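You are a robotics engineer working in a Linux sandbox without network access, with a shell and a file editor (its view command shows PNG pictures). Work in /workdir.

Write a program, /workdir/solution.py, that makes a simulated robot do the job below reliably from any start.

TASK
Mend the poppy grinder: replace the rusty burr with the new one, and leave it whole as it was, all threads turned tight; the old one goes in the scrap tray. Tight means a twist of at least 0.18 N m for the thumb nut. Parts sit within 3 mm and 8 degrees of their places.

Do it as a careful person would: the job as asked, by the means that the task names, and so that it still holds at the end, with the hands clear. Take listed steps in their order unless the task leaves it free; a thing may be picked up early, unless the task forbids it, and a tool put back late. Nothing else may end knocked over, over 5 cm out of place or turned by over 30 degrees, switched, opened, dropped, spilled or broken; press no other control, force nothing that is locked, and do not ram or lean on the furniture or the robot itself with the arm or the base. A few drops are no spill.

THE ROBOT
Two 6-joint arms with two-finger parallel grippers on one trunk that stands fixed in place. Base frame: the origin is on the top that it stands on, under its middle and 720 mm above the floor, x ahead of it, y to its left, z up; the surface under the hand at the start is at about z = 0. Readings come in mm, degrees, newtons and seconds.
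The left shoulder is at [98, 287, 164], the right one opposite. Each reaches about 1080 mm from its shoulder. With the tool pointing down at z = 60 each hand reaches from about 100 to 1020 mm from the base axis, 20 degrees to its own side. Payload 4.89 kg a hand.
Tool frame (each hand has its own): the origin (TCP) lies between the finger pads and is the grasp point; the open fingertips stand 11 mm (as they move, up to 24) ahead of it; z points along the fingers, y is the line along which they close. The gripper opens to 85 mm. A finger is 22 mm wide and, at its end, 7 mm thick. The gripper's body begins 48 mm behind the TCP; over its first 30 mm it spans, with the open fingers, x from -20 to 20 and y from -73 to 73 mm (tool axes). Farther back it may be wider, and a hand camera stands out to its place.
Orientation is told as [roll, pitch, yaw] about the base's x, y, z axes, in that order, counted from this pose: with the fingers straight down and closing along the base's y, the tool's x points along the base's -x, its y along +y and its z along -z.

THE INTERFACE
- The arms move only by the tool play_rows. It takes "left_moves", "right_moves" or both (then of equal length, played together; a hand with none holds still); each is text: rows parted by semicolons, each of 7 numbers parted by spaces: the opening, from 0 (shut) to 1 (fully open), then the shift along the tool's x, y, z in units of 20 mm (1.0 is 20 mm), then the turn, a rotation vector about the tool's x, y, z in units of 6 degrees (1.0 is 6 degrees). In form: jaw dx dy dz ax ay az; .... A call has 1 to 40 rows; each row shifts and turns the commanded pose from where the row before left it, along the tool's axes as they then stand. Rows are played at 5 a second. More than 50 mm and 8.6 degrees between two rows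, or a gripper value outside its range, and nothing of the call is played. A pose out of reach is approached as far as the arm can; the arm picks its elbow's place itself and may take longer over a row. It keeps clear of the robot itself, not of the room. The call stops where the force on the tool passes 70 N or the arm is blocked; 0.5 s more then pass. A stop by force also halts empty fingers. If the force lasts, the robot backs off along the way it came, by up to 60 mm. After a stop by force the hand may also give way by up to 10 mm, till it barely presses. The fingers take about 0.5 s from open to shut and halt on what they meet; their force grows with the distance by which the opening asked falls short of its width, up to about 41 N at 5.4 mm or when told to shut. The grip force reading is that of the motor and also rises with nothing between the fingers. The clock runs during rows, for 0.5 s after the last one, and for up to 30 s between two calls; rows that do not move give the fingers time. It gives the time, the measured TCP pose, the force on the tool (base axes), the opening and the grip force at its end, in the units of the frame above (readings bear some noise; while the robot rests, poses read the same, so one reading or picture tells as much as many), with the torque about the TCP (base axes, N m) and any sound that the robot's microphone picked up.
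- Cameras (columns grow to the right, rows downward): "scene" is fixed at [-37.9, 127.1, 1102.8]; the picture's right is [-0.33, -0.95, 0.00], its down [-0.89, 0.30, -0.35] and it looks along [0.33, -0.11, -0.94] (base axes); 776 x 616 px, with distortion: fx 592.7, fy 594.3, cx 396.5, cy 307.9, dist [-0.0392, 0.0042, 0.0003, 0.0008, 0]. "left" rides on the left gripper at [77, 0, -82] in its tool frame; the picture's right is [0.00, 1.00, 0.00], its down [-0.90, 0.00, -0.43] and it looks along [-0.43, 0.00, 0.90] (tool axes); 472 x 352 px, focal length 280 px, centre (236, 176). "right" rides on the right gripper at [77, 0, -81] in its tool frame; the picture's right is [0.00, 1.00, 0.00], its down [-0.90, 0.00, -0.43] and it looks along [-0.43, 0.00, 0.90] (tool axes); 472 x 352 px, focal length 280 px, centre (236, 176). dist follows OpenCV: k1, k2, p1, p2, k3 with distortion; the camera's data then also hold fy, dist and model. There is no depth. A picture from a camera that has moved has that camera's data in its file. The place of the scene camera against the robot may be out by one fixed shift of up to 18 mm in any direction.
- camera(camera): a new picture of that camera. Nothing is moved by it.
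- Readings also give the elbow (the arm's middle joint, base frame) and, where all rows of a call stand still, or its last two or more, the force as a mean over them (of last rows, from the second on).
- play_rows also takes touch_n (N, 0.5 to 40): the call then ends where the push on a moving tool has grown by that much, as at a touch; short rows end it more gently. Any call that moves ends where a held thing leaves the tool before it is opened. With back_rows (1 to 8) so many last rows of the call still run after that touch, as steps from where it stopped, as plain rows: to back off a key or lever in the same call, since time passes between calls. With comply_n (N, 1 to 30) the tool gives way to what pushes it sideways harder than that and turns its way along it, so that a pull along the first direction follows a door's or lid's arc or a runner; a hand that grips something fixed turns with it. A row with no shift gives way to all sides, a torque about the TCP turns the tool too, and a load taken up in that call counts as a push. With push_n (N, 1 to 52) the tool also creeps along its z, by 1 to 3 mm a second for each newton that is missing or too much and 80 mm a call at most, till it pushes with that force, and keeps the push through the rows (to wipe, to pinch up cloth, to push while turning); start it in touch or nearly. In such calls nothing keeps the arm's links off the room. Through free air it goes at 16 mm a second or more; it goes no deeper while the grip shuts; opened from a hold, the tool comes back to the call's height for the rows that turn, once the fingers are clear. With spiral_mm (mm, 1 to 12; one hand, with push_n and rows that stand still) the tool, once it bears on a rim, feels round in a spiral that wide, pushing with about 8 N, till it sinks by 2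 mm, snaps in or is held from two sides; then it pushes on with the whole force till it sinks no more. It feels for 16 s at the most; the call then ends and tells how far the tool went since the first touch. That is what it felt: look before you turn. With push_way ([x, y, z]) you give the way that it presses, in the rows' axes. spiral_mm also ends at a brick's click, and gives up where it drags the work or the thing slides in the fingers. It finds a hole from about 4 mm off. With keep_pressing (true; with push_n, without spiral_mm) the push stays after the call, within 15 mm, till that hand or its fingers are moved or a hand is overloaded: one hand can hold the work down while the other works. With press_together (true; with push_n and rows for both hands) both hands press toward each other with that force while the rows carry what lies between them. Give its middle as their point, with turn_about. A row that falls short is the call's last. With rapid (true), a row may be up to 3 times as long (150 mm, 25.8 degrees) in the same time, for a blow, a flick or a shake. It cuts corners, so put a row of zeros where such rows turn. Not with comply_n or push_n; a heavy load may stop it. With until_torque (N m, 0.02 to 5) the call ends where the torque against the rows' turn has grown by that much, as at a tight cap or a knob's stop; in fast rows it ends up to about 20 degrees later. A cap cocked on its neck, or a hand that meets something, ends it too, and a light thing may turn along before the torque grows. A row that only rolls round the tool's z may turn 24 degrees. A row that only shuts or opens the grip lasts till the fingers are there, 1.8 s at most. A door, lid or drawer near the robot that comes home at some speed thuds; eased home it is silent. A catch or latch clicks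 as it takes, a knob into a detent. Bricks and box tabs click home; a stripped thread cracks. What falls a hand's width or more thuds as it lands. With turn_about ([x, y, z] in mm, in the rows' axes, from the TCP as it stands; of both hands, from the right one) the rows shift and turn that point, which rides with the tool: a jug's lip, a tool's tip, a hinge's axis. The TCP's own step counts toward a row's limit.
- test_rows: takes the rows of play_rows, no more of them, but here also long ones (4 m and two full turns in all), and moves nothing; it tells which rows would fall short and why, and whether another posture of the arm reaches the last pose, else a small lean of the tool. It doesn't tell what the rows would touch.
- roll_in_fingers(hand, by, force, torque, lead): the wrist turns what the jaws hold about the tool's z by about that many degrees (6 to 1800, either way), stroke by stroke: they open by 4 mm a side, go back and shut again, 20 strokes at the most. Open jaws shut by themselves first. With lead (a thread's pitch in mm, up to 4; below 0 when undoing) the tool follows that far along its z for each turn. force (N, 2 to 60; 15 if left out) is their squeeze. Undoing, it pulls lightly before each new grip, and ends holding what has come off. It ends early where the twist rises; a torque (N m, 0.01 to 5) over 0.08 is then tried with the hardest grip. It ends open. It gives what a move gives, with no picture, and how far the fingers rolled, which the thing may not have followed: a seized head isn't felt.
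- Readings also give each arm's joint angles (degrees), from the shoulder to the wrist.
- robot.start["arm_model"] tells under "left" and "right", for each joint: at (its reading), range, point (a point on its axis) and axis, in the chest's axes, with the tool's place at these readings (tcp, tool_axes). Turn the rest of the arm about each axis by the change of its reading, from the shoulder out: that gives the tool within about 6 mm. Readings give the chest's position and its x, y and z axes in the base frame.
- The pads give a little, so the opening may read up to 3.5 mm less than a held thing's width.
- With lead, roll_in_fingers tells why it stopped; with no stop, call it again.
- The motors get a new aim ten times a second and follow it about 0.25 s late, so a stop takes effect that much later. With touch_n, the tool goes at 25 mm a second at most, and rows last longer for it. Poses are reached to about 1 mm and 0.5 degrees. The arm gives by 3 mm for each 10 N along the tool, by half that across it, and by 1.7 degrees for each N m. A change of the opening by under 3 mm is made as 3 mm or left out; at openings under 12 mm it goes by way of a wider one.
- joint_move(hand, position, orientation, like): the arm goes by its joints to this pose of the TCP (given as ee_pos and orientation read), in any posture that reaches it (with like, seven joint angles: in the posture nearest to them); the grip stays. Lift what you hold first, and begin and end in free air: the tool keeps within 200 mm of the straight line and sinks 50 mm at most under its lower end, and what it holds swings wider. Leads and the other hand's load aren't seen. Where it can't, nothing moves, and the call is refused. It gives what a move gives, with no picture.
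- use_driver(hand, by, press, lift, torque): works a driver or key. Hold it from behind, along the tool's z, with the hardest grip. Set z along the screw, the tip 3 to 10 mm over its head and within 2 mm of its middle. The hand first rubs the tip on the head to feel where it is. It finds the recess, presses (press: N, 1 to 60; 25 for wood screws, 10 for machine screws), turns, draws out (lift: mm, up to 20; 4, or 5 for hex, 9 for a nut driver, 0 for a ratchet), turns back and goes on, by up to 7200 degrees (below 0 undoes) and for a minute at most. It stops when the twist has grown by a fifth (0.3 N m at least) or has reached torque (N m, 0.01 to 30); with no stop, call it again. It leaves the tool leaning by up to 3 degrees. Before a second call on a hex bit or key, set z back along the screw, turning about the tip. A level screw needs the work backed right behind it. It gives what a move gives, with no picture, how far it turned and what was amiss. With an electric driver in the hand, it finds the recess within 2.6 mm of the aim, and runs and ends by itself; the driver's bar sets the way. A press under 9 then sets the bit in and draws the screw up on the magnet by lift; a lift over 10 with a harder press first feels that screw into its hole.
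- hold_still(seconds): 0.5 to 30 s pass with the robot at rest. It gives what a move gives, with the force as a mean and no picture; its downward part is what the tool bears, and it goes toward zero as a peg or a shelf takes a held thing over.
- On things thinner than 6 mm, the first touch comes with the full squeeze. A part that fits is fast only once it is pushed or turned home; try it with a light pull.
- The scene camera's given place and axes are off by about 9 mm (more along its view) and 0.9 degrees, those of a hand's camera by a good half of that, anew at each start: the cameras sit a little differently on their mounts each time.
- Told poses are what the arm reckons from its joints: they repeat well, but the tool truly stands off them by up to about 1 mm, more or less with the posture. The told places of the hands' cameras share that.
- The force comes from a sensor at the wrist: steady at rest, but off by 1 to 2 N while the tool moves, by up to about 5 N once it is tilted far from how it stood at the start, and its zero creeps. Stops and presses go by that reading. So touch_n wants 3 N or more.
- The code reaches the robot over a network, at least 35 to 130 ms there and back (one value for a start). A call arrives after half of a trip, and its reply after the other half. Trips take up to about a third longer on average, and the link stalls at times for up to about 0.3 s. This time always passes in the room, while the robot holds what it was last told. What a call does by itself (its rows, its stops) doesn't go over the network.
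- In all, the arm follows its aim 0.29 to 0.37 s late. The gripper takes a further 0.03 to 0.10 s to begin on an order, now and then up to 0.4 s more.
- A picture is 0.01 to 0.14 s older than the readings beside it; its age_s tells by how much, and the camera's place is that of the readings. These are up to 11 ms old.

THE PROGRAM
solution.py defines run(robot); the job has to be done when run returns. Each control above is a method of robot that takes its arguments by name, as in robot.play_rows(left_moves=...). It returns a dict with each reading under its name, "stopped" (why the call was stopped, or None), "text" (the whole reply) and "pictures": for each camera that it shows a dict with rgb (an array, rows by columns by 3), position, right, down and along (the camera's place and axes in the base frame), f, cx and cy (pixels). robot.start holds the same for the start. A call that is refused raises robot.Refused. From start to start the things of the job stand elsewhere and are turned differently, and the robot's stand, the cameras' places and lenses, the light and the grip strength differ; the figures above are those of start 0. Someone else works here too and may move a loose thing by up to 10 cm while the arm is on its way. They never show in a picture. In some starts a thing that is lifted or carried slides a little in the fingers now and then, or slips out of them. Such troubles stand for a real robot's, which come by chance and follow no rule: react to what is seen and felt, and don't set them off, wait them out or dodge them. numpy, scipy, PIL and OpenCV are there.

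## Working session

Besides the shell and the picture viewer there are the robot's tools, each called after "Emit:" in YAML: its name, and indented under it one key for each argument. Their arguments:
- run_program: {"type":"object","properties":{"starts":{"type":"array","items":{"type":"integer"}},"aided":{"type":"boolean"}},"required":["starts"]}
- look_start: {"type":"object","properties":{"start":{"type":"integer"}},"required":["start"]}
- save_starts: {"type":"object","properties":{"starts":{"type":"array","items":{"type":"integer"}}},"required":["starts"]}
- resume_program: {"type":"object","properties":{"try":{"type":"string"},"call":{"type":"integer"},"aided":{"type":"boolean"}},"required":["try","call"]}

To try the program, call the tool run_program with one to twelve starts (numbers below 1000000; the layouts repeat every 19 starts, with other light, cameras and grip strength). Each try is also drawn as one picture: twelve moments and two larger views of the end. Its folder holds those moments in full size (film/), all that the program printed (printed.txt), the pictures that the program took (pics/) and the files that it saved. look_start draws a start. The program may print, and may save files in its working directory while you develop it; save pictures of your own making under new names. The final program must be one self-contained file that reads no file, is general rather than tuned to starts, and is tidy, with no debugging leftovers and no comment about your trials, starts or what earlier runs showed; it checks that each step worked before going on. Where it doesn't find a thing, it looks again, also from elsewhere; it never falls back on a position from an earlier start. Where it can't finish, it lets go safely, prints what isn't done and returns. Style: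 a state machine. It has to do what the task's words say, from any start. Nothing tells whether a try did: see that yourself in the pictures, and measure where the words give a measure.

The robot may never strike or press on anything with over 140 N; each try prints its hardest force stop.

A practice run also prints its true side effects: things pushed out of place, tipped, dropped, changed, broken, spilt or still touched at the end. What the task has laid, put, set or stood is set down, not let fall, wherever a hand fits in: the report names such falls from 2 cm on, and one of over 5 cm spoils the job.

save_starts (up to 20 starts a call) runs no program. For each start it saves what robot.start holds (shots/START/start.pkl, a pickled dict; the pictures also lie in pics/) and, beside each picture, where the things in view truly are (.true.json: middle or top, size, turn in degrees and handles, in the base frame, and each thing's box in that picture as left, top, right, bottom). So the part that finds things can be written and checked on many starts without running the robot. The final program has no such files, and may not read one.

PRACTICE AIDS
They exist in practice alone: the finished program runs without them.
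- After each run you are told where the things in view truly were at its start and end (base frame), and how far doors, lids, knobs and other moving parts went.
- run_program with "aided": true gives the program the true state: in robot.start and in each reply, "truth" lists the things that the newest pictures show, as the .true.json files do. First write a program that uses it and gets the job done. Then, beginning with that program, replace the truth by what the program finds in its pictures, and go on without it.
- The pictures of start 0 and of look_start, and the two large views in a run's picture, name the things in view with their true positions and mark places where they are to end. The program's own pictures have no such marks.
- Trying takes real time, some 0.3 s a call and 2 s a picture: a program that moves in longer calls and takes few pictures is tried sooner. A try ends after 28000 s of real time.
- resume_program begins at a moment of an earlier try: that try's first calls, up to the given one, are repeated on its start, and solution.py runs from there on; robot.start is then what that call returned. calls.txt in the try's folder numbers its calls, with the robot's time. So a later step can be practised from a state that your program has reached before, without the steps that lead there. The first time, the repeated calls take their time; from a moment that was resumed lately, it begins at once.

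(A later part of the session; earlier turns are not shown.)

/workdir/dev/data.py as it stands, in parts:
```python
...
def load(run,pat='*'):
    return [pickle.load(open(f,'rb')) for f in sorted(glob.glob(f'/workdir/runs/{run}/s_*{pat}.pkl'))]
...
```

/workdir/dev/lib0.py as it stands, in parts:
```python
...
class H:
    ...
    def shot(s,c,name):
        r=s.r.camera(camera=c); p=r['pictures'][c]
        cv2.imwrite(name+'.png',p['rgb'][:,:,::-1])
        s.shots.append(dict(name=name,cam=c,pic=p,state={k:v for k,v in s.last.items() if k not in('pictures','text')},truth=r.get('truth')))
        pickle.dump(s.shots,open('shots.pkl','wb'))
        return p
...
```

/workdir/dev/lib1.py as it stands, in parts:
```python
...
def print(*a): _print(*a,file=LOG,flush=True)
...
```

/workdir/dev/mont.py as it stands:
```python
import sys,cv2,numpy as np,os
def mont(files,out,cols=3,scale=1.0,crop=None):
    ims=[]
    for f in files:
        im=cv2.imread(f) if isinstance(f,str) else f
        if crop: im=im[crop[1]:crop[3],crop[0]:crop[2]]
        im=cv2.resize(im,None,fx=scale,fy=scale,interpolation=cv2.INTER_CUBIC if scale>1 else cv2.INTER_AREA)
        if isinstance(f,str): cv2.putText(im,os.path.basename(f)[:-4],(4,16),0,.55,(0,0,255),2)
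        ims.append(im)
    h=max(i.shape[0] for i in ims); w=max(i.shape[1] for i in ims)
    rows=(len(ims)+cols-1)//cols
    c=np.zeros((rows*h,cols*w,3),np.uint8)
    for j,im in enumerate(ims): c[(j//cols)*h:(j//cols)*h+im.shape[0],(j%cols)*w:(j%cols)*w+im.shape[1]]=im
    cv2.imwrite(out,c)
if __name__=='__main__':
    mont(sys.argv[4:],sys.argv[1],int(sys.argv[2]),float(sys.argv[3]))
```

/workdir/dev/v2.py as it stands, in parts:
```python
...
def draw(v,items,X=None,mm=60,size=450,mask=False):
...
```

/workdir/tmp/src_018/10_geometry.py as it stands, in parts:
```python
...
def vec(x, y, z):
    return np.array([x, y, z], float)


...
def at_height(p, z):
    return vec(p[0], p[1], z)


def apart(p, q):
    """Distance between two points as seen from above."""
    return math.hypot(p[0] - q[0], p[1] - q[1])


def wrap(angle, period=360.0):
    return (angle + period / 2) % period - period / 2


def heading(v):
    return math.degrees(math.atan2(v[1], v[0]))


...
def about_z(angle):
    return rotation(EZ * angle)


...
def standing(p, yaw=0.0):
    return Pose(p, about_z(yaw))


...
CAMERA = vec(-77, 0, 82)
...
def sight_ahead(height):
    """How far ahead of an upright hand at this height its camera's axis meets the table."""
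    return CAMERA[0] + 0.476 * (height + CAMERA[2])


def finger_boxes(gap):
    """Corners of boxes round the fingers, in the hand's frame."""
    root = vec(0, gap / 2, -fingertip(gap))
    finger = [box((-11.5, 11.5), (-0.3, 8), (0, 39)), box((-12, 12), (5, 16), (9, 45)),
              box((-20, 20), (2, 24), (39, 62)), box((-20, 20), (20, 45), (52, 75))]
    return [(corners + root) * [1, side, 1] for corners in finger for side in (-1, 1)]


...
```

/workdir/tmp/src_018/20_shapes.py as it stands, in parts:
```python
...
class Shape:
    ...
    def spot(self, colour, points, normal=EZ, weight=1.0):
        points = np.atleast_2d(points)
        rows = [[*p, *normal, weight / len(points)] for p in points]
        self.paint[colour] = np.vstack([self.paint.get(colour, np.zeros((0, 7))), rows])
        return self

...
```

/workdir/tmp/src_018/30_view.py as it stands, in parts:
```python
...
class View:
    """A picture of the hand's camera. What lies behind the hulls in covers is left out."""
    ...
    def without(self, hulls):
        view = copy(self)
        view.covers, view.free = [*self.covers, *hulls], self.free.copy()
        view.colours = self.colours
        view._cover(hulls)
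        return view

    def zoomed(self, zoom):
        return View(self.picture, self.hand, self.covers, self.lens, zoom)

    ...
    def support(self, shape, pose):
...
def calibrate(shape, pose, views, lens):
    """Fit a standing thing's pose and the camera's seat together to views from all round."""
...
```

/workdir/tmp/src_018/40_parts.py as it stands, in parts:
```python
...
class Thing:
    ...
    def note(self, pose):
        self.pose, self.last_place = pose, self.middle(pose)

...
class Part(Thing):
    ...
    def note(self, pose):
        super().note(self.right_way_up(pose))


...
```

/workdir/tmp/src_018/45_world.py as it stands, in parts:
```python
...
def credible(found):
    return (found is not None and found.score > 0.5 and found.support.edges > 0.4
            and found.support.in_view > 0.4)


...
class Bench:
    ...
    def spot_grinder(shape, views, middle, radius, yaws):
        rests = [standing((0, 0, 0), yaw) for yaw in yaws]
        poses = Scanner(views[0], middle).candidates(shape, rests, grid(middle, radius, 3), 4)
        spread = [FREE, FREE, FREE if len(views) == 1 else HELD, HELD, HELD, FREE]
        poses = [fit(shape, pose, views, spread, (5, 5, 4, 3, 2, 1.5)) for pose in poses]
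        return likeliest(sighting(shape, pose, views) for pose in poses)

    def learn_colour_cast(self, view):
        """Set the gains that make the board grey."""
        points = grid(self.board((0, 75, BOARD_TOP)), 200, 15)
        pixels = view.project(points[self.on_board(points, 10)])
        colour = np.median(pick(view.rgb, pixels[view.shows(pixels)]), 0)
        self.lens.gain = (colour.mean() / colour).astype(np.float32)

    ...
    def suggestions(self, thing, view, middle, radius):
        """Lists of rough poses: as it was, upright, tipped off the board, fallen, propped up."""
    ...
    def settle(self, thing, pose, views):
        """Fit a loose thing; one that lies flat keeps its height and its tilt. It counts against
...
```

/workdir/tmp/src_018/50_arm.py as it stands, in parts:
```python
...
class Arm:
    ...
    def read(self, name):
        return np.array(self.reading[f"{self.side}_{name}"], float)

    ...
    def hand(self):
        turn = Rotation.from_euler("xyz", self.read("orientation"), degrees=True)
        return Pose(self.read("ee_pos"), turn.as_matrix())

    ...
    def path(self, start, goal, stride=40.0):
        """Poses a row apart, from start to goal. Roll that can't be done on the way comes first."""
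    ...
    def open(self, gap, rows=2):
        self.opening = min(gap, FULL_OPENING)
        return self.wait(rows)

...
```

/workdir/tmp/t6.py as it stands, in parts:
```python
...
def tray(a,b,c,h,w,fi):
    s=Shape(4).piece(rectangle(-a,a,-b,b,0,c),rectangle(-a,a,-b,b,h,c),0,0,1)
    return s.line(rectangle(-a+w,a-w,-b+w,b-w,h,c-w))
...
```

Emit:
run_program:
  starts: [300,301,302,303,304,305,306,307,308,309,310,311]

```text
start 300: the program ran to its end; ended at 470 s after 261 calls; force stops 0; side effects: none; picture: runs/018_start300/film.png
truly, at the start (base frame, mm): new burr middle [285.0, 187.0, 37.0], turned -168.0 degrees; poppy grinder crank middle [265.0, 34.0, 96.0], turned -91.0 degrees; thrust collar middle [266.0, 76.0, 95.0], turned -91.0 degrees; thumb nut middle [266.0, 75.0, 110.0], turned -91.0 degrees; rusty burr middle [266.0, 75.0, 64.0], turned -91.0 degrees; scrap tray top [437.0, 229.0, 16.0], turned -91.0 degrees; poppy grinder board middle [341.0, 75.0, 6.0], turned -91.0 degrees; scrap tray middle [437.0, 229.0, 23.0], turned -91.0 degrees; poppy grinder middle [261.0, 75.0, 62.0], turned -91.0 degrees; poppy grinder leaflet middle [591.0, -431.0, 133.0], turned -91.0 degrees
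truly, at the end (base frame, mm): new burr middle [266.0, 76.0, 63.0], turned -91.0 degrees; poppy grinder crank middle [265.0, 35.0, 96.0], turned -92.0 degrees; thrust collar middle [266.0, 76.0, 95.0], turned -28.0 degrees; thumb nut middle [266.0, 76.0, 110.0], turned -15.0 degrees; rusty burr middle [438.0, 229.0, 41.0], turned -90.0 degrees; scrap tray top [438.0, 229.0, 16.0], turned -91.0 degrees; poppy grinder middle [261.0, 76.0, 62.0], turned -91.0 degrees; poppy grinder board middle [341.0, 75.0, 6.0], turned -91.0 degrees; scrap tray middle [438.0, 229.0, 23.0], turned -91.0 degrees
PUT_ASIDE: stopped in row 8 (right hand): the held thing left the tool; the commanded pose is now the measured one
MOUNT: stopped in row 5 (right hand): the held thing left the tool; the commanded pose is now the measured one
Done: the new burr is in, the thumb nut is tightened to 0.28 N m and the rusty burr is in the scrap tray.

start 301: the program ran to its end; ended at 415 s after 208 calls; force stops 0; side effects: none; picture: runs/018_start301/film.png
truly, at the start (base frame, mm): new burr middle [217.0, 196.0, 37.0], turned -77.0 degrees; poppy grinder crank middle [223.0, -6.0, 96.0], turned -96.0 degrees; thrust collar middle [227.0, 36.0, 95.0], turned -96.0 degrees; thumb nut middle [227.0, 36.0, 110.0], turned -96.0 degrees; rusty burr middle [227.0, 36.0, 64.0], turned -96.0 degrees; scrap tray top [347.0, 234.0, 16.0], turned -149.0 degrees; poppy grinder board middle [302.0, 27.0, 6.0], turned -96.0 degrees; scrap tray middle [347.0, 234.0, 23.0], turned -149.0 degrees; poppy grinder middle [222.0, 36.0, 62.0], turned -96.0 degrees
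truly, at the end (base frame, mm): new burr middle [227.0, 36.0, 63.0], turned -98.0 degrees; poppy grinder crank middle [221.0, -5.0, 96.0], turned -98.0 degrees; thrust collar middle [227.0, 36.0, 95.0], turned 24.0 degrees; thumb nut middle [227.0, 36.0, 110.0], turned -16.0 degrees; rusty burr middle [345.0, 226.0, 41.0], turned -90.0 degrees; scrap tray top [347.0, 234.0, 16.0], turned -149.0 degrees; poppy grinder middle [222.0, 36.0, 62.0], turned -97.0 degrees; poppy grinder board middle [302.0, 28.0, 6.0], turned -96.0 degrees; scrap tray middle [347.0, 234.0, 23.0], turned -149.0 degrees
PUT_ASIDE: stopped in row 7 (right hand): the held thing left the tool; the commanded pose is now the measured one
Done: the new burr is in, the thumb nut is tightened to 0.28 N m and the rusty burr is in the scrap tray.

start 302: the program ran to its end; ended at 396 s after 187 calls; force stops 0; side effects: none; picture: runs/018_start302/film.png
truly, at the start (base frame, mm): new burr middle [208.0, -65.0, 37.0], turned -105.0 degrees; poppy grinder crank middle [260.0, 20.0, 96.0], turned -96.0 degrees; thrust collar middle [264.0, 62.0, 95.0], turned -96.0 degrees; thumb nut middle [264.0, 61.0, 110.0], turned -96.0 degrees; rusty burr middle [264.0, 61.0, 64.0], turned -96.0 degrees; scrap tray top [404.0, 265.0, 16.0], turned 114.0 degrees; poppy grinder leaflet middle [480.0, -455.0, 133.0], turned -105.0 degrees; scrap tray middle [404.0, 265.0, 23.0], turned 114.0 degrees; poppy grinder board middle [339.0, 53.0, 6.0], turned -96.0 degrees; poppy grinder middle [259.0, 62.0, 62.0], turned -96.0 degrees
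truly, at the end (base frame, mm): new burr middle [264.0, 61.0, 63.0], turned 24.0 degrees; poppy grinder crank middle [260.0, 20.0, 96.0], turned -96.0 degrees; thumb nut middle [264.0, 61.0, 110.0], turned 8.0 degrees; rusty burr middle [401.0, 256.0, 41.0], turned -90.0 degrees; scrap tray top [404.0, 264.0, 16.0], turned 114.0 degrees; poppy grinder middle [259.0, 62.0, 62.0], turned -96.0 degrees; poppy grinder board middle [339.0, 53.0, 6.0], turned -96.0 degrees; scrap tray middle [404.0, 264.0, 23.0], turned 114.0 degrees
Done: the new burr is in, the thumb nut is tightened to 0.28 N m and the rusty burr is in the scrap tray.

start 303: the program ran to its end; ended at 421 s after 215 calls; force stops 0; side effects: none; picture: runs/018_start303/film.png
truly, at the start (base frame, mm): new burr middle [241.0, 217.0, 37.0], turned -170.0 degrees; poppy grinder crank middle [200.0, -11.0, 96.0], turned -85.0 degrees; thrust collar middle [197.0, 30.0, 95.0], turned -85.0 degrees; thumb nut middle [197.0, 30.0, 110.0], turned -85.0 degrees; rusty burr middle [197.0, 30.0, 64.0], turned -85.0 degrees; poppy grinder leaflet middle [521.0, -424.0, 133.0], turned -77.0 degrees; poppy grinder board middle [272.0, 36.0, 6.0], turned -85.0 degrees; scrap tray middle [327.0, 160.0, 23.0], turned -86.0 degrees
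truly, at the end (base frame, mm): new burr middle [197.0, 31.0, 63.0], turned -85.0 degrees; poppy grinder crank middle [199.0, -11.0, 96.0], turned -87.0 degrees; thrust collar middle [197.0, 31.0, 95.0], turned -26.0 degrees; thumb nut middle [197.0, 30.0, 110.0], turned -35.0 degrees; rusty burr middle [326.0, 160.0, 41.0], turned -90.0 degrees; scrap tray top [327.0, 160.0, 16.0], turned -86.0 degrees; poppy grinder middle [192.0, 30.0, 62.0], turned -85.0 degrees; poppy grinder board middle [272.0, 36.0, 6.0], turned -85.0 degrees; scrap tray middle [327.0, 160.0, 23.0], turned -86.0 degrees
MOUNT: stopped in row 4 (right hand): the held thing left the tool; the commanded pose is now the measured one
Done: the new burr is in, the thumb nut is tightened to 0.28 N m and the rusty burr is in the scrap tray.

start 304: the program ran to its end; ended at 410 s after 193 calls; force stops 0; side effects: none; picture: runs/018_start304/film.png
truly, at the start (base frame, mm): new burr middle [327.0, 272.0, 31.0], turned -41.0 degrees; poppy grinder crank middle [237.0, -1.0, 96.0], turned -94.0 degrees; thrust collar middle [240.0, 41.0, 95.0], turned -94.0 degrees; thumb nut middle [240.0, 40.0, 110.0], turned -94.0 degrees; rusty burr middle [240.0, 40.0, 64.0], turned -94.0 degrees; scrap tray top [406.0, 154.0, 16.0], turned 101.0 degrees; scrap tray middle [406.0, 154.0, 23.0], turned 101.0 degrees; poppy grinder board middle [314.0, 35.0, 6.0], turned -94.0 degrees
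truly, at the end (base frame, mm): new burr middle [240.0, 40.0, 63.0], turned -94.0 degrees; poppy grinder crank middle [236.0, -1.0, 96.0], turned -95.0 degrees; thrust collar middle [240.0, 41.0, 95.0], turned -23.0 degrees; thumb nut middle [240.0, 40.0, 110.0], turned -24.0 degrees; rusty burr middle [405.0, 153.0, 41.0], turned -90.0 degrees; scrap tray top [407.0, 154.0, 16.0], turned 101.0 degrees; poppy grinder middle [235.0, 40.0, 62.0], turned -94.0 degrees; poppy grinder board middle [315.0, 35.0, 6.0], turned -94.0 degrees; scrap tray middle [407.0, 154.0, 23.0], turned 101.0 degrees
Done: the new burr is in, the thumb nut is tightened to 0.28 N m and the rusty burr is in the scrap tray.

start 305: the program ran to its end; ended at 531 s after 282 calls; force stops 0; side effects: none; picture: runs/018_start305/film.png
truly, at the start (base frame, mm): poppy grinder crank middle [303.0, 54.0, 96.0], turned -97.0 degrees; thrust collar middle [308.0, 96.0, 95.0], turned -97.0 degrees; thumb nut middle [308.0, 96.0, 110.0], turned -97.0 degrees; rusty burr middle [308.0, 96.0, 64.0], turned -97.0 degrees; poppy grinder board middle [382.0, 87.0, 6.0], turned -97.0 degrees; poppy grinder middle [303.0, 96.0, 62.0], turned -97.0 degrees; poppy grinder leaflet middle [500.0, -451.0, 133.0], turned -103.0 degrees; scrap tray middle [495.0, 230.0, 23.0], turned -97.0 degrees
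truly, at the end (base frame, mm): new burr middle [308.0, 96.0, 63.0], turned 23.0 degrees; poppy grinder crank middle [303.0, 55.0, 96.0], turned -97.0 degrees; thrust collar middle [309.0, 96.0, 95.0], turned -77.0 degrees; thumb nut middle [308.0, 96.0, 110.0], turned 177.0 degrees; rusty burr middle [494.0, 231.0, 41.0], turned -90.0 degrees; scrap tray top [495.0, 230.0, 16.0], turned -97.0 degrees; poppy grinder middle [303.0, 96.0, 62.0], turned -97.0 degrees; poppy grinder board middle [383.0, 87.0, 6.0], turned -97.0 degrees; scrap tray middle [495.0, 230.0, 23.0], turned -97.0 degrees
MOUNT: stopped in row 5 (right hand): the held thing left the tool; the commanded pose is now the measured one
MOUNT: stopped in row 7 (right hand): the held thing left the tool; the commanded pose is now the measured one
Done: the new burr is in, the thumb nut is tightened to 0.28 N m and the rusty burr is in the scrap tray.

start 306: the program ran to its end; ended at 390 s after 183 calls; force stops 0; side effects: none; picture: runs/018_start306/film.png
truly, at the start (base frame, mm): new burr middle [302.0, 216.0, 37.0], turned 63.0 degrees; poppy grinder crank middle [227.0, -31.0, 96.0], turned -97.0 degrees; thrust collar middle [232.0, 10.0, 95.0], turned -97.0 degrees; thumb nut middle [232.0, 10.0, 110.0], turned -97.0 degrees; rusty burr middle [232.0, 10.0, 64.0], turned -97.0 degrees; scrap tray top [420.0, 144.0, 16.0], turned -97.0 degrees; poppy grinder board middle [307.0, 1.0, 6.0], turned -97.0 degrees; scrap tray middle [420.0, 144.0, 23.0], turned -97.0 degrees; poppy grinder leaflet middle [446.0, -503.0, 133.0], turned -86.0 degrees; poppy grinder middle [228.0, 11.0, 62.0], turned -97.0 degrees
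truly, at the end (base frame, mm): new burr middle [232.0, 10.0, 63.0], turned 142.0 degrees; poppy grinder crank middle [226.0, -31.0, 96.0], turned -98.0 degrees; thrust collar middle [233.0, 10.0, 95.0], turned -69.0 degrees; thumb nut middle [232.0, 10.0, 110.0], turned -17.0 degrees; rusty burr middle [416.0, 122.0, 41.0], turned -90.0 degrees; scrap tray top [420.0, 144.0, 16.0], turned -97.0 degrees; poppy grinder middle [227.0, 11.0, 62.0], turned -97.0 degrees; poppy grinder board middle [307.0, 1.0, 6.0], turned -97.0 degrees; scrap tray middle [420.0, 144.0, 23.0], turned -97.0 degrees
Done: the new burr is in, the thumb nut is tightened to 0.28 N m and the rusty burr is in the scrap tray.

start 307: the program ran to its end; ended at 383 s after 184 calls; force stops 0; side effects: none; picture: runs/018_start307/film.png
truly, at the start (base frame, mm): new burr middle [224.0, 159.0, 37.0], turned 63.0 degrees; poppy grinder crank middle [223.0, -10.0, 96.0], turned -93.0 degrees; thrust collar middle [225.0, 32.0, 95.0], turned -93.0 degrees; thumb nut middle [225.0, 32.0, 110.0], turned -93.0 degrees; rusty burr middle [225.0, 32.0, 64.0], turned -93.0 degrees; scrap tray top [404.0, 177.0, 16.0], turned -93.0 degrees; poppy grinder board middle [300.0, 28.0, 6.0], turned -93.0 degrees; scrap tray middle [404.0, 177.0, 23.0], turned -93.0 degrees; poppy grinder leaflet middle [502.0, -449.0, 133.0], turned -97.0 degrees
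truly, at the end (base frame, mm): new burr middle [225.0, 32.0, 63.0], turned 86.0 degrees; poppy grinder crank middle [221.0, -9.0, 96.0], turned -95.0 degrees; thrust collar middle [225.0, 33.0, 95.0], turned -78.0 degrees; thumb nut middle [225.0, 32.0, 110.0], turned 2.0 degrees; rusty burr middle [404.0, 175.0, 41.0], turned -90.0 degrees; scrap tray top [404.0, 177.0, 16.0], turned -93.0 degrees; poppy grinder middle [220.0, 33.0, 62.0], turned -94.0 degrees; poppy grinder board middle [300.0, 28.0, 6.0], turned -93.0 degrees; scrap tray middle [404.0, 177.0, 23.0], turned -93.0 degrees
Done: the new burr is in, the thumb nut is tightened to 0.28 N m and the rusty burr is in the scrap tray.

start 308: the program ran to its end; ended at 441 s after 228 calls; force stops 0; side effects: none; picture: runs/018_start308/film.png
truly, at the start (base frame, mm): new burr middle [276.0, 310.0, 31.0], turned -130.0 degrees; poppy grinder crank middle [240.0, 30.0, 96.0], turned -92.0 degrees; thrust collar middle [242.0, 72.0, 95.0], turned -92.0 degrees; thumb nut middle [242.0, 72.0, 110.0], turned -92.0 degrees; rusty burr middle [242.0, 72.0, 64.0], turned -92.0 degrees; scrap tray top [418.0, 220.0, 16.0], turned -92.0 degrees; poppy grinder board middle [317.0, 69.0, 6.0], turned -92.0 degrees; poppy grinder middle [237.0, 72.0, 62.0], turned -92.0 degrees; scrap tray middle [418.0, 220.0, 23.0], turned -92.0 degrees
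truly, at the end (base frame, mm): new burr middle [242.0, 72.0, 63.0], turned -153.0 degrees; poppy grinder crank middle [239.0, 31.0, 96.0], turned -94.0 degrees; thrust collar middle [242.0, 72.0, 95.0], turned -180.0 degrees; thumb nut middle [242.0, 72.0, 110.0], turned -25.0 degrees; rusty burr middle [418.0, 217.0, 41.0], turned -90.0 degrees; scrap tray top [418.0, 220.0, 16.0], turned -92.0 degrees; poppy grinder middle [237.0, 72.0, 62.0], turned -92.0 degrees; poppy grinder board middle [317.0, 69.0, 6.0], turned -92.0 degrees; scrap tray middle [418.0, 220.0, 23.0], turned -92.0 degrees
PUT_ASIDE: stopped in row 11 (right hand): the held thing left the tool; the commanded pose is now the measured one
Done: the new burr is in, the thumb nut is tightened to 0.28 N m and the rusty burr is in the scrap tray.

start 309: the program ran to its end; ended at 408 s after 211 calls; force stops 0; side effects: none; picture: runs/018_start309/film.png
truly, at the start (base frame, mm): new burr middle [290.0, 255.0, 37.0], turned -40.0 degrees; poppy grinder crank middle [267.0, 45.0, 96.0], turned -94.0 degrees; thrust collar middle [270.0, 87.0, 95.0], turned -94.0 degrees; thumb nut middle [270.0, 87.0, 110.0], turned -94.0 degrees; rusty burr middle [270.0, 87.0, 64.0], turned -94.0 degrees; scrap tray top [450.0, 230.0, 16.0], turned -94.0 degrees; poppy grinder middle [265.0, 87.0, 62.0], turned -94.0 degrees; poppy grinder board middle [345.0, 82.0, 6.0], turned -94.0 degrees; scrap tray middle [450.0, 230.0, 23.0], turned -94.0 degrees
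truly, at the end (base frame, mm): new burr middle [271.0, 87.0, 63.0], turned -35.0 degrees; poppy grinder crank middle [267.0, 46.0, 96.0], turned -95.0 degrees; thrust collar middle [270.0, 87.0, 95.0], turned -78.0 degrees; thumb nut middle [270.0, 87.0, 110.0], turned 5.0 degrees; rusty burr middle [448.0, 231.0, 41.0], turned -90.0 degrees; scrap tray top [451.0, 230.0, 16.0], turned -94.0 degrees; poppy grinder middle [265.0, 87.0, 62.0], turned -94.0 degrees; poppy grinder board middle [345.0, 82.0, 6.0], turned -94.0 degrees; scrap tray middle [451.0, 230.0, 23.0], turned -94.0 degrees
MOUNT: stopped in row 5 (right hand): the held thing left the tool; the commanded pose is now the measured one
Done: the new burr is in, the thumb nut is tightened to 0.28 N m and the rusty burr is in the scrap tray.

start 310: the program ran to its end; ended at 385 s after 183 calls; force stops 0; side effects: none; picture: runs/018_start310/film.png
truly, at the start (base frame, mm): new burr middle [219.0, 282.0, 37.0], turned -51.0 degrees; poppy grinder crank middle [166.0, 60.0, 96.0], turned -85.0 degrees; thrust collar middle [163.0, 101.0, 95.0], turned -85.0 degrees; thumb nut middle [163.0, 101.0, 110.0], turned -85.0 degrees; rusty burr middle [163.0, 101.0, 64.0], turned -85.0 degrees; scrap tray top [320.0, 269.0, 16.0], turned -85.0 degrees; poppy grinder board middle [238.0, 107.0, 6.0], turned -85.0 degrees; scrap tray middle [320.0, 269.0, 23.0], turned -85.0 degrees; poppy grinder middle [158.0, 101.0, 62.0], turned -85.0 degrees
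truly, at the end (base frame, mm): new burr middle [163.0, 101.0, 63.0], turned 35.0 degrees; poppy grinder crank middle [166.0, 60.0, 96.0], turned -86.0 degrees; thrust collar middle [163.0, 102.0, 95.0], turned -21.0 degrees; thumb nut middle [163.0, 101.0, 110.0], turned -28.0 degrees; rusty burr middle [318.0, 268.0, 41.0], turned -90.0 degrees; scrap tray top [320.0, 269.0, 16.0], turned -85.0 degrees; poppy grinder middle [158.0, 101.0, 62.0], turned -86.0 degrees; poppy grinder board middle [238.0, 107.0, 6.0], turned -85.0 degrees; scrap tray middle [320.0, 269.0, 23.0], turned -85.0 degrees
Done: the new burr is in, the thumb nut is tightened to 0.28 N m and the rusty burr is in the scrap tray.

start 311: the program ran to its end; ended at 383 s after 186 calls; force stops 0; side effects: none; picture: runs/018_start311/film.png
truly, at the start (base frame, mm): new burr middle [205.0, -35.0, 37.0], turned -101.0 degrees; poppy grinder crank middle [255.0, 33.0, 96.0], turned -95.0 degrees; thrust collar middle [258.0, 75.0, 95.0], turned -95.0 degrees; thumb nut middle [258.0, 74.0, 110.0], turned -95.0 degrees; rusty burr middle [258.0, 74.0, 64.0], turned -95.0 degrees; scrap tray top [441.0, 214.0, 16.0], turned -95.0 degrees; poppy grinder board middle [333.0, 68.0, 6.0], turned -95.0 degrees; scrap tray middle [441.0, 214.0, 23.0], turned -95.0 degrees; poppy grinder middle [253.0, 75.0, 62.0], turned -95.0 degrees
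truly, at the end (base frame, mm): new burr middle [258.0, 75.0, 63.0], turned -95.0 degrees; poppy grinder crank middle [253.0, 34.0, 96.0], turned -96.0 degrees; thrust collar middle [258.0, 75.0, 95.0], turned -73.0 degrees; thumb nut middle [258.0, 75.0, 110.0], turned 7.0 degrees; rusty burr middle [441.0, 212.0, 41.0], turned -90.0 degrees; scrap tray top [441.0, 215.0, 16.0], turned -95.0 degrees; poppy grinder middle [253.0, 75.0, 62.0], turned -95.0 degrees; poppy grinder board middle [333.0, 68.0, 6.0], turned -95.0 degrees; scrap tray middle [441.0, 215.0, 23.0], turned -95.0 degrees
Done: the new burr is in, the thumb nut is tightened to 0.28 N m and the rusty burr is in the scrap tray.
```

```bash
cd /workdir && ls runs/018_start306 runs/018_start306/film; ls runs/018_start306/pics | head -50 | tr '\n' ' '; cat runs/018_start306/printed.txt
```

```text
runs/018_start306:
calls.txt
film
film.png
pics
printed.txt
solution.py

runs/018_start306/film:
00_0s.png
01_18s.png
02_45s.png
03_73s.png
04_99s.png
05_125s.png
06_151s.png
07_188s.png
08_224s.png
09_265s.png
10_336s.png
11_390s.png
000_left.json 000_left.png 000_right.json 000_right.png 000_scene.json 000_scene.png 004_right.json 004_right.png 007_right.json 007_right.png 009_right.json 009_right.png 012_right.json 012_right.png 014_right.json 014_right.png 016_right.json 016_right.png 019_right.json 019_right.png 047_right.json 047_right.png 049_right.json 049_right.png 055_right.json 055_right.png 064_right.json 064_right.png 066_right.json 066_right.png 072_right.json 072_right.png 075_right.json 075_right.png 082_right.json 082_right.png 084_right.json 084_right.png 090_right.json 090_right.png 098_right.json 098_right.png 100_right.json 100_right.png 103_right.json 103_right.png 108_right.json 108_right.png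 111_right.json 111_right.png Done: the new burr is in, the thumb nut is tightened to 0.28 N m and the rusty burr is in the scrap tray.
```

View /workdir/runs/018_start306/film.png

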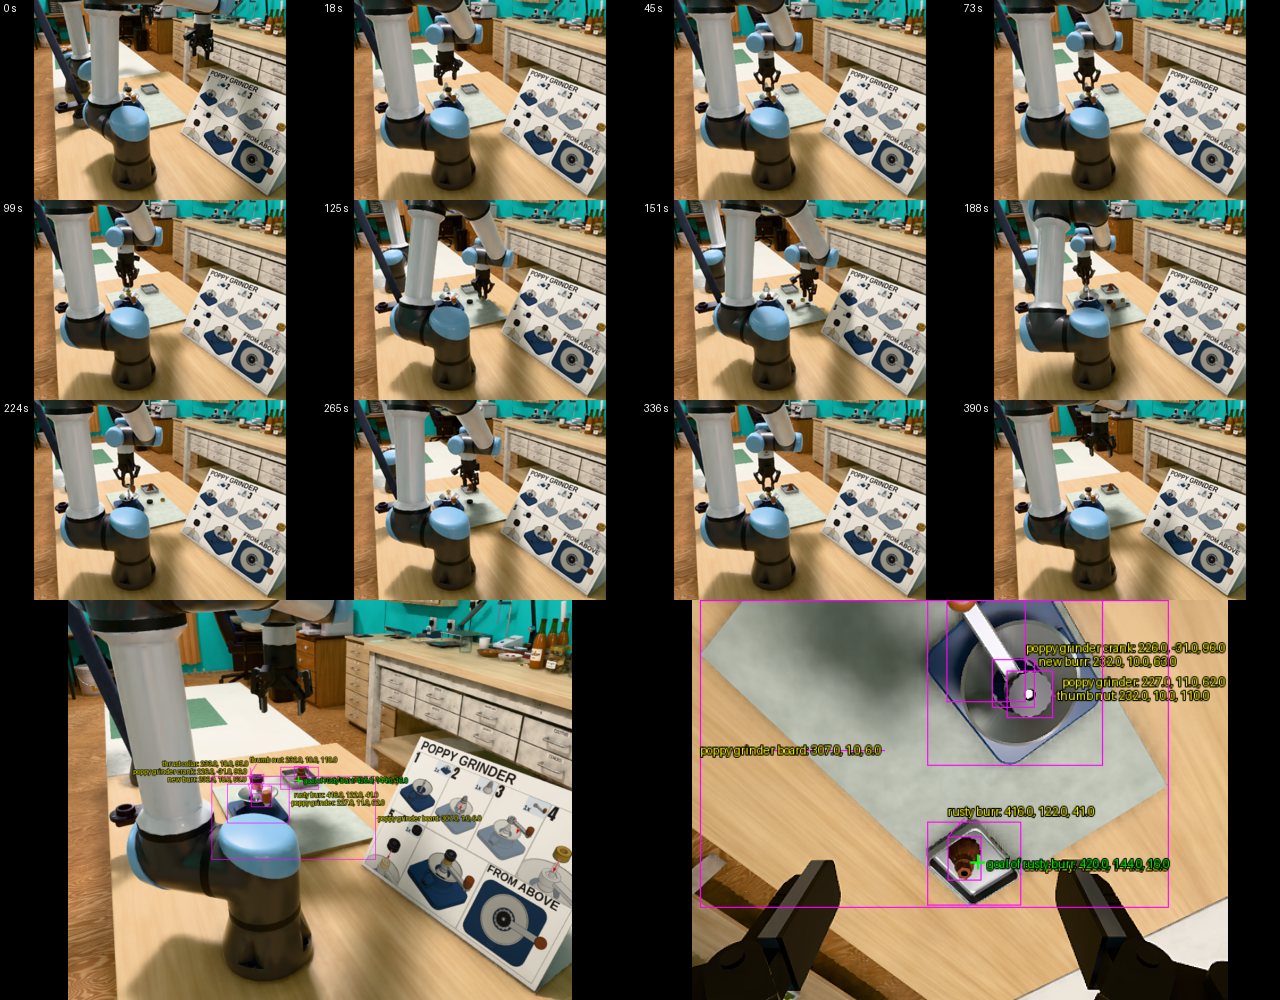

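```bash
cd /workdir && cat runs/018_start306/pics/100_right.json; python3 - <<'E'
import cv2,numpy as np
ims=[cv2.resize(cv2.imread(f'/workdir/runs/018_start306/pics/{n}_right.png'),None,fx=1.15,fy=1.15) for n in ('004','098','100','103','108','111')]
cv2.imwrite('/workdir/tmp/o.png',np.vstack([np.hstack(ims[:3]),np.hstack(ims[3:])]))
E
```

```text
{"position": [436.2, 65.7, 219.4], "right": [-0.9226, -0.3857, 0.0019], "down": [-0.3473, 0.8329, 0.4309], "along": [-0.1678, 0.3969, -0.9024], "f": 280.2, "cx": 236.0, "cy": 176.0, "age_s": 0.049}
```

View /workdir/tmp/o.png

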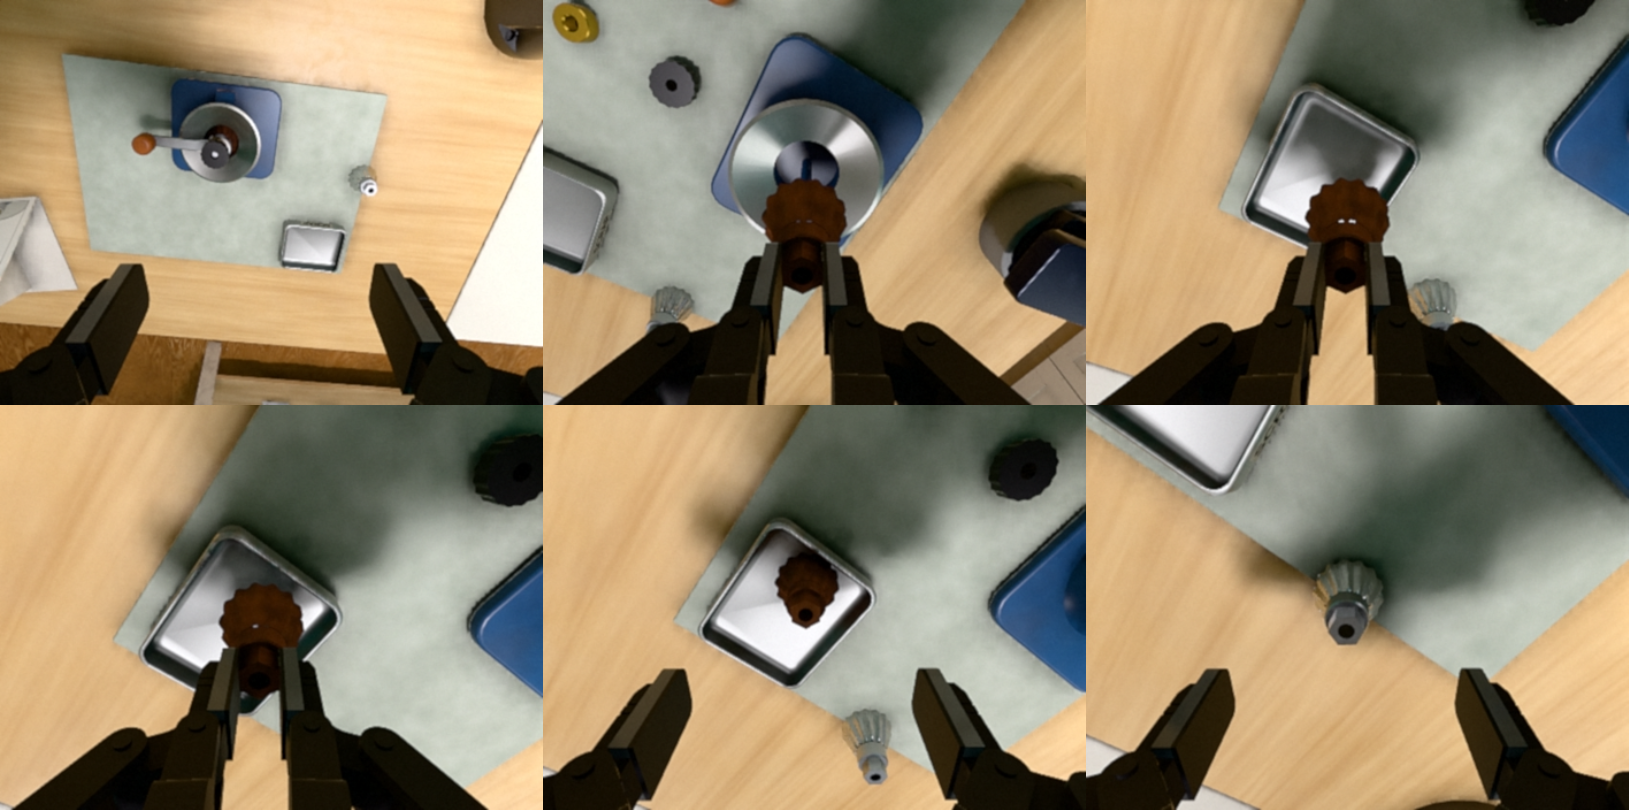

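```bash
cd /workdir && cat > dev/pics.py <<'E'
"""Views from the pics/ folder of a run without wrapper."""
exec(open('/workdir/dev/v2.py').read())
import json,os
def pic(run,n):
    d=json.load(open(f'/workdir/runs/{run}/pics/{n:03d}_right.json')); d['rgb']=cv2.imread(f'/workdir/runs/{run}/pics/{n:03d}_right.png')[:,:,::-1].copy(); return d
def view(run,n,b,gap=85):
    d=pic(run,n); yaw=heading(np.array(d['along'])); h=standing(np.array(d['position'])-about_z(yaw)@CAMERA,yaw)
    return View(d,h,[h(c) for c in finger_boxes(gap)],b.lens)
def numbers(run): return sorted(int(os.path.basename(f)[:3]) for f in glob.glob(f'/workdir/runs/{run}/pics/*_right.png'))[1:]
def surveyed(run):
    b=Bench(); ns=numbers(run); ov=view(run,ns[0],b)
    f=b.spot_grinder(b.whole,[ov],vec(200+sight_ahead(390),70,0),330,range(0,360,8))
    pose,views=standing(at_height(f.pose.p,0),f.pose.yaw),[ov]
    for n in ns[1:6]:
        views.append(view(run,n,b)); pose=calibrate(b.whole,pose,views,b.lens)
    b.board=b.grinder=standing(at_height(pose.p,0),pose.yaw); b.learn_colour_cast(ov); ov=ov.zoomed(1)
    for t in (b.tray,b.new_burr):
        f=b.spot(t,ov,b.board((0,75,0)),330)
        if credible(f): t.note(f.pose)
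    return b,ov
E
cat > tmp/t306.py <<'E'
exec(open('/workdir/dev/pics.py').read())
run='018_start306'; b,ov=surveyed(run); print(b.tray.pose.p,b.tray.pose.yaw)
v=view(run,100,b,16); hold=standing((0,0,-63),-30)
v=v.without([(v.hand@hold)(h) for h in b.old_burr.shape.hulls])
f=b.spot(b.tray,v,b.tray.last_place,25); print(f.pose.p,f.pose.yaw,f.support,f.score)
ims=[draw(ov,[(b.tray.shape,b.tray.pose)],b.tray.pose.p,100),draw(v,[(b.tray.shape,f.pose)],b.tray.pose.p,100,mask=True)]
for poses in b.suggestions(b.tray,v,at_height(b.tray.last_place,0),25):
    for p in poses:
        s=b.settle(b.tray,p,[v]); print(p.p.round(),round(p.yaw),'->',s.pose.p.round(1),round(s.pose.yaw),np.round(s.support,2),round(s.score,2))
cv2.imwrite('tmp/o.png',np.hstack(ims))
E
python3 tmp/t306.py
```

```text
[408.12372904 138.23891197  11.99989893] 83.39411882541692
[417.10627389 121.69094724  12.00016589] 83.52722302510776 Support(edges=np.float64(0.40714865107277265), colour=np.float64(0.8099580565231066), in_view=np.float64(0.8016958135628479)) 0.5682724132529062
[408. 138.  12.] 83 -> [411.6 139.7  12. ] 83 [0.39 0.49 0.78] 0.43
[413. 138.  12.] 0 -> [412.4 138.   12. ] 0 [0.36 0.78 0.83] 0.53
[418. 141.  12.] 90 -> [418.4 141.6  12. ] 89 [0.51 0.46 0.77] 0.49
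[418. 121.  12.] 81 -> [417.1 121.7  12. ] 84 [0.41 0.81 0.8 ] 0.57
```

View /workdir/tmp/o.png

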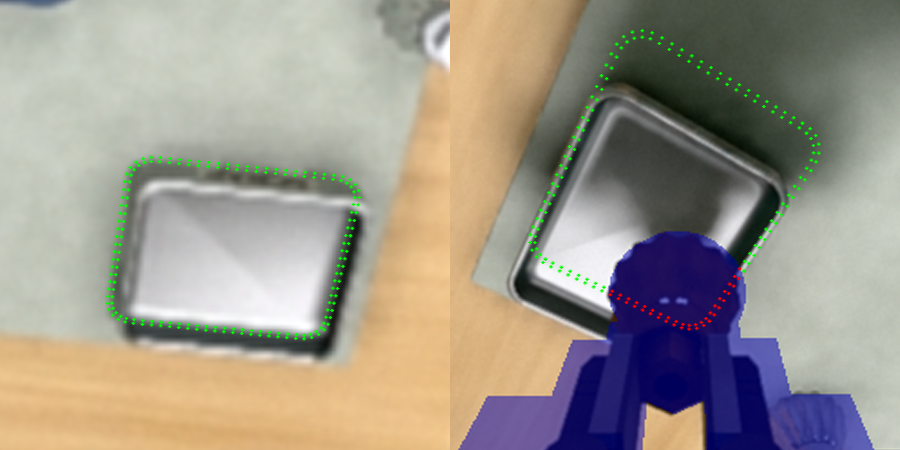

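```bash
cd /workdir && ls -d runs/*/ | sed 's/_start.*//' | uniq -c | tr '\n' ' '; echo; for r in 010 011 012 013 014 015 016 017; do echo -n "$r: "; ls runs/${r}_*/v_001.pkl 2>/dev/null | wc -l; done; cat runs/01[2-7]_*/log.txt | grep "spot scrap tray" | grep err | awk '{for(i=1;i<=NF;i++) if($i=="err"){e=sqrt($(i+1)^2+$(i+2)^2)}; if(e>5) print}' | cut -c1-140 | head -40;  cat runs/01[2-7]_*/log.txt | grep "spot scrap tray" | grep -c err
```

```text
      1 runs/002       1 runs/003       1 runs/004       1 runs/005       1 runs/006       3 runs/007       4 runs/008      12 runs/009      10 runs/010       5 runs/011      12 runs/012      12 runs/013      12 runs/014      12 runs/015      12 runs/016      12 runs/017      12 runs/018 
010: 10
011: 0
012: 12
013: 12
014: 12
015: 12
016: 12
017: 12
       spot scrap tray 456.6 220.8 12.0 yaw 173.3 tilt 0.0 s 0.66 e 0.47 c 0.95 v 0.79 err 6.6 -9.2 0.0 dyaw 87.3 0.1s
       spot scrap tray 320.4 262.6 12.0 yaw 92.0 tilt 0.0 s 0.63 e 0.49 c 0.83 v 1.00 err 0.4 -6.4 0.0 dyaw -3.0 0.1s
       spot scrap tray 442.2 300.0 12.0 yaw 90.0 tilt 0.0 s 0.65 e 0.54 c 0.83 v 0.71 err -20.8 -11.0 0.0 dyaw -0.0 0.9s
       spot scrap tray 427.2 219.0 12.0 yaw 89.0 tilt 0.0 s 0.87 e 0.78 c 1.00 v 0.90 err -9.8 -10.0 -0.0 dyaw -0.0 0.7s
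       spot scrap tray 323.5 156.3 12.0 yaw 95.9 tilt 0.0 s 0.83 e 0.72 c 1.00 v 1.00 err -3.5 -3.7 -0.0 dyaw 1.9 0.7s
       spot scrap tray 493.4 222.8 12.0 yaw 83.3 tilt 0.0 s 0.73 e 0.55 c 1.00 v 1.00 err -1.6 -7.2 0.0 dyaw 0.3 0.1s
       spot scrap tray 414.9 144.9 12.0 yaw 84.1 tilt 0.0 s 0.82 e 0.70 c 1.00 v 1.00 err -5.1 0.9 -0.0 dyaw 1.1 1.2s
       spot scrap tray 315.7 271.9 12.0 yaw 95.4 tilt 0.0 s 0.87 e 0.79 c 1.00 v 1.00 err -4.3 2.9 -0.0 dyaw 0.4 0.9s
       spot scrap tray 427.9 206.8 12.0 yaw 85.4 tilt 0.0 s 0.86 e 0.76 c 1.00 v 1.00 err -13.1 -7.2 -0.0 dyaw 0.4 0.8s
       spot scrap tray 446.1 208.2 12.0 yaw -2.2 tilt 0.0 s 0.69 e 0.49 c 0.99 v 1.00 err 5.1 -6.8 -0.0 dyaw -87.2 0.1s
       spot scrap tray 373.6 225.9 12.0 yaw 96.3 tilt 0.0 s 0.84 e 0.73 c 1.00 v 1.00 err -9.4 -9.1 -0.0 dyaw 0.3 0.9s
       spot scrap tray 417.6 215.6 12.0 yaw 88.1 tilt 0.0 s 0.69 e 0.64 c 0.78 v 1.00 err -0.4 -5.4 0.0 dyaw 0.1 0.1s
       spot scrap tray 449.5 220.2 12.0 yaw 86.4 tilt 0.0 s 0.71 e 0.55 c 0.93 v 1.00 err -0.5 -9.8 0.0 dyaw 0.4 0.1s
       spot scrap tray 449.5 219.7 12.0 yaw 86.1 tilt 0.0 s 0.71 e 0.58 c 0.89 v 1.00 err -0.5 -10.3 0.0 dyaw 0.1 0.1s
       spot scrap tray 449.7 219.6 12.0 yaw 86.0 tilt 0.0 s 0.73 e 0.61 c 0.91 v 1.00 err -1.3 -10.4 0.0 dyaw -0.0 0.1s
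       spot scrap tray 451.8 299.0 12.0 yaw 89.6 tilt 0.0 s 0.84 e 0.73 c 0.99 v 0.70 err -11.2 -12.0 0.0 dyaw -0.4 0.6s
       spot scrap tray 274.7 243.2 12.0 yaw 166.2 tilt 0.0 s 0.60 e 0.59 c 0.63 v 0.82 err -1.3 -5.8 0.0 dyaw 0.2 0.1s
       spot scrap tray 329.9 151.6 12.0 yaw 92.1 tilt 0.0 s 0.69 e 0.51 c 0.97 v 1.00 err 2.9 -8.4 -0.0 dyaw -1.9 0.1s
       spot scrap tray 401.0 170.0 12.0 yaw 87.5 tilt 0.0 s 0.83 e 0.72 c 1.00 v 1.00 err -3.0 -7.0 -0.0 dyaw 0.5 0.7s
       spot scrap tray 437.5 221.6 12.0 yaw 86.0 tilt 0.0 s 0.84 e 0.74 c 1.00 v 0.80 err -12.5 -8.4 -0.0 dyaw 0.0 0.7s
       spot scrap tray 407.6 197.1 12.0 yaw 90.3 tilt 0.0 s 0.85 e 0.75 c 1.00 v 1.00 err -11.4 -7.9 -0.0 dyaw 0.3 0.7s
       spot scrap tray 383.4 226.0 12.0 yaw 97.0 tilt 0.0 s 0.67 e 0.50 c 0.92 v 1.00 err 0.4 -9.0 -0.0 dyaw 1.0 0.1s
       spot scrap tray 451.1 300.1 12.0 yaw 90.0 tilt 0.0 s 0.85 e 0.76 c 1.00 v 0.82 err -11.9 -10.9 0.0 dyaw 0.0 0.6s
       spot scrap tray 381.2 138.6 12.0 yaw 85.7 tilt 0.0 s 0.84 e 0.74 c 1.00 v 1.00 err -8.8 -7.4 -0.0 dyaw -0.3 0.8s
       spot scrap tray 371.6 253.7 12.0 yaw 91.4 tilt 0.0 s 0.76 e 0.62 c 0.97 v 1.00 err -0.4 -5.3 0.0 dyaw -1.6 0.0s
283
```

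```bash
cd /workdir && cat > dev/regtray.py <<'E'
exec(open('/workdir/dev/pics.py').read())
import re,time
if len(sys.argv)>1: exec(open(sys.argv[1]).read())
cases=[]
for f in sorted(glob.glob('/workdir/runs/01[2-7]_*/log.txt')):
    run=f.split('/')[-2]; n=None; st=''
    for l in open(f):
        m=re.search(r'shot (\d+)',l)
        if m: n=int(m[1])
        if l.startswith('=='): st=l.split()[1]
        if 'spot scrap tray' in l and 'err' in l and st!='survey': cases.append((run,n,st))
errs=[];bad=[];t0=time.process_time()
def one(b,v,true,tag):
    place=b.tray.last_place; far=v.hand.p[2]>250
    if b.tray.pose is None and not far: place=at_height(v.hand.p,20)
    if apart(place,true['centre'])>(170 if far else 25): 
        f=b.spot(b.tray,v,place,25)
        if credible(f) and apart(f.pose.p,true['centre'])>5: print('FALSE',tag,np.round(f.support,2),round(apart(f.pose.p,true['centre'])))
        return
    f=b.spot(b.tray,v,place,170 if far else 25)
    e=apart(f.pose.p,true['centre']) if f else 99; dy=wrap(f.pose.yaw-true['yaw'],180) if f else 0
    if not far: errs.append((e,f.support.edges,f.score))
    if e>(15 if far else 4) or abs(dy)>5 or not credible(f):
        print(tag,far,round(e,1),round(dy),np.round(f.support,2),round(f.score,2)); bad.append(draw(v,[(b.tray.shape,f.pose)],f.pose.p,90,330))
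for run,n,st in cases:
    b,v=shot(run,n); t=[x for x in v.d['truth'] if x['name']=='scrap tray' and 'centre' in x]
    if not t: continue
    if v.d['load']: v=v.without([(v.hand@P(v.d['hold']))(h) for h in b.old_burr.shape.hulls])
    one(b,v,t[0],(run,n,st))
run='018_start306'; b,ov=surveyed(run); v=view(run,100,b,16)
one(b,v.without([(v.hand@standing((0,0,-63),-30))(h) for h in b.old_burr.shape.hulls]),dict(centre=(420,144),yaw=-97),run)
errs=np.array(errs); print(len(errs),'bad',len(bad),'err pct',np.percentile(errs[:,0],[50,90,99]).round(1),'edges',np.percentile(errs[:,1],[0,1,10,50]).round(2),'score',np.percentile(errs[:,2],[0,1,10,50]).round(2),'cpu',round(time.process_time()-t0))
if bad:
    bad=bad[:15]; bad+=[bad[0]*0]*(-len(bad)%5); cv2.imwrite('/workdir/tmp/o.png',np.vstack([np.hstack(bad[i:i+5]) for i in range(0,len(bad),5)]))
E
python3 dev/regtray.py
```

```text
('013_start121', 155, 'take_stock') False 8.5 -87 [0.49 0.96 1.  ] 0.68
('013_start123', 19, 'scrap') False 26.1 -89 [0.25 0.87 0.83] 0.5
('014_start118', 126, 'inspect') False 5.4 0 [0.64 0.78 1.  ] 0.69
('014_start119', 124, 'take_stock') False 11.4 0 [0.58 0.89 1.  ] 0.71
('014_start119', 193, 'inspect') False 10.5 0 [0.61 0.91 1.  ] 0.73
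('016_start131', 37, 'take_stock') False 4.0 -2 [0.55 0.66 1.  ] 0.59
('016_start132', 103, 'inspect') False 8.9 -2 [0.51 0.97 1.  ] 0.69
('016_start135', 27, 'take_stock') False 1.2 0 [0.73 0.12 1.  ] 0.48Traceback (most recent call last):
  File "/workdir/dev/regtray.py", line 29, in <module>
    one(b,v,t[0],(run,n,st))
    ~~~^^^^^^^^^^^^^^^^^^^^^
  File "/workdir/dev/regtray.py", line 16, in one
    if apart(place,true['centre'])>(170 if far else 25):
       ~~~~~^^^^^^^^^^^^^^^^^^^^^^
  File "/workdir/src/10_geometry.py", line 23, in apart
    return math.hypot(p[0] - q[0], p[1] - q[1])
                      ~^^^
TypeError: 'NoneType' object is not subscriptable
```

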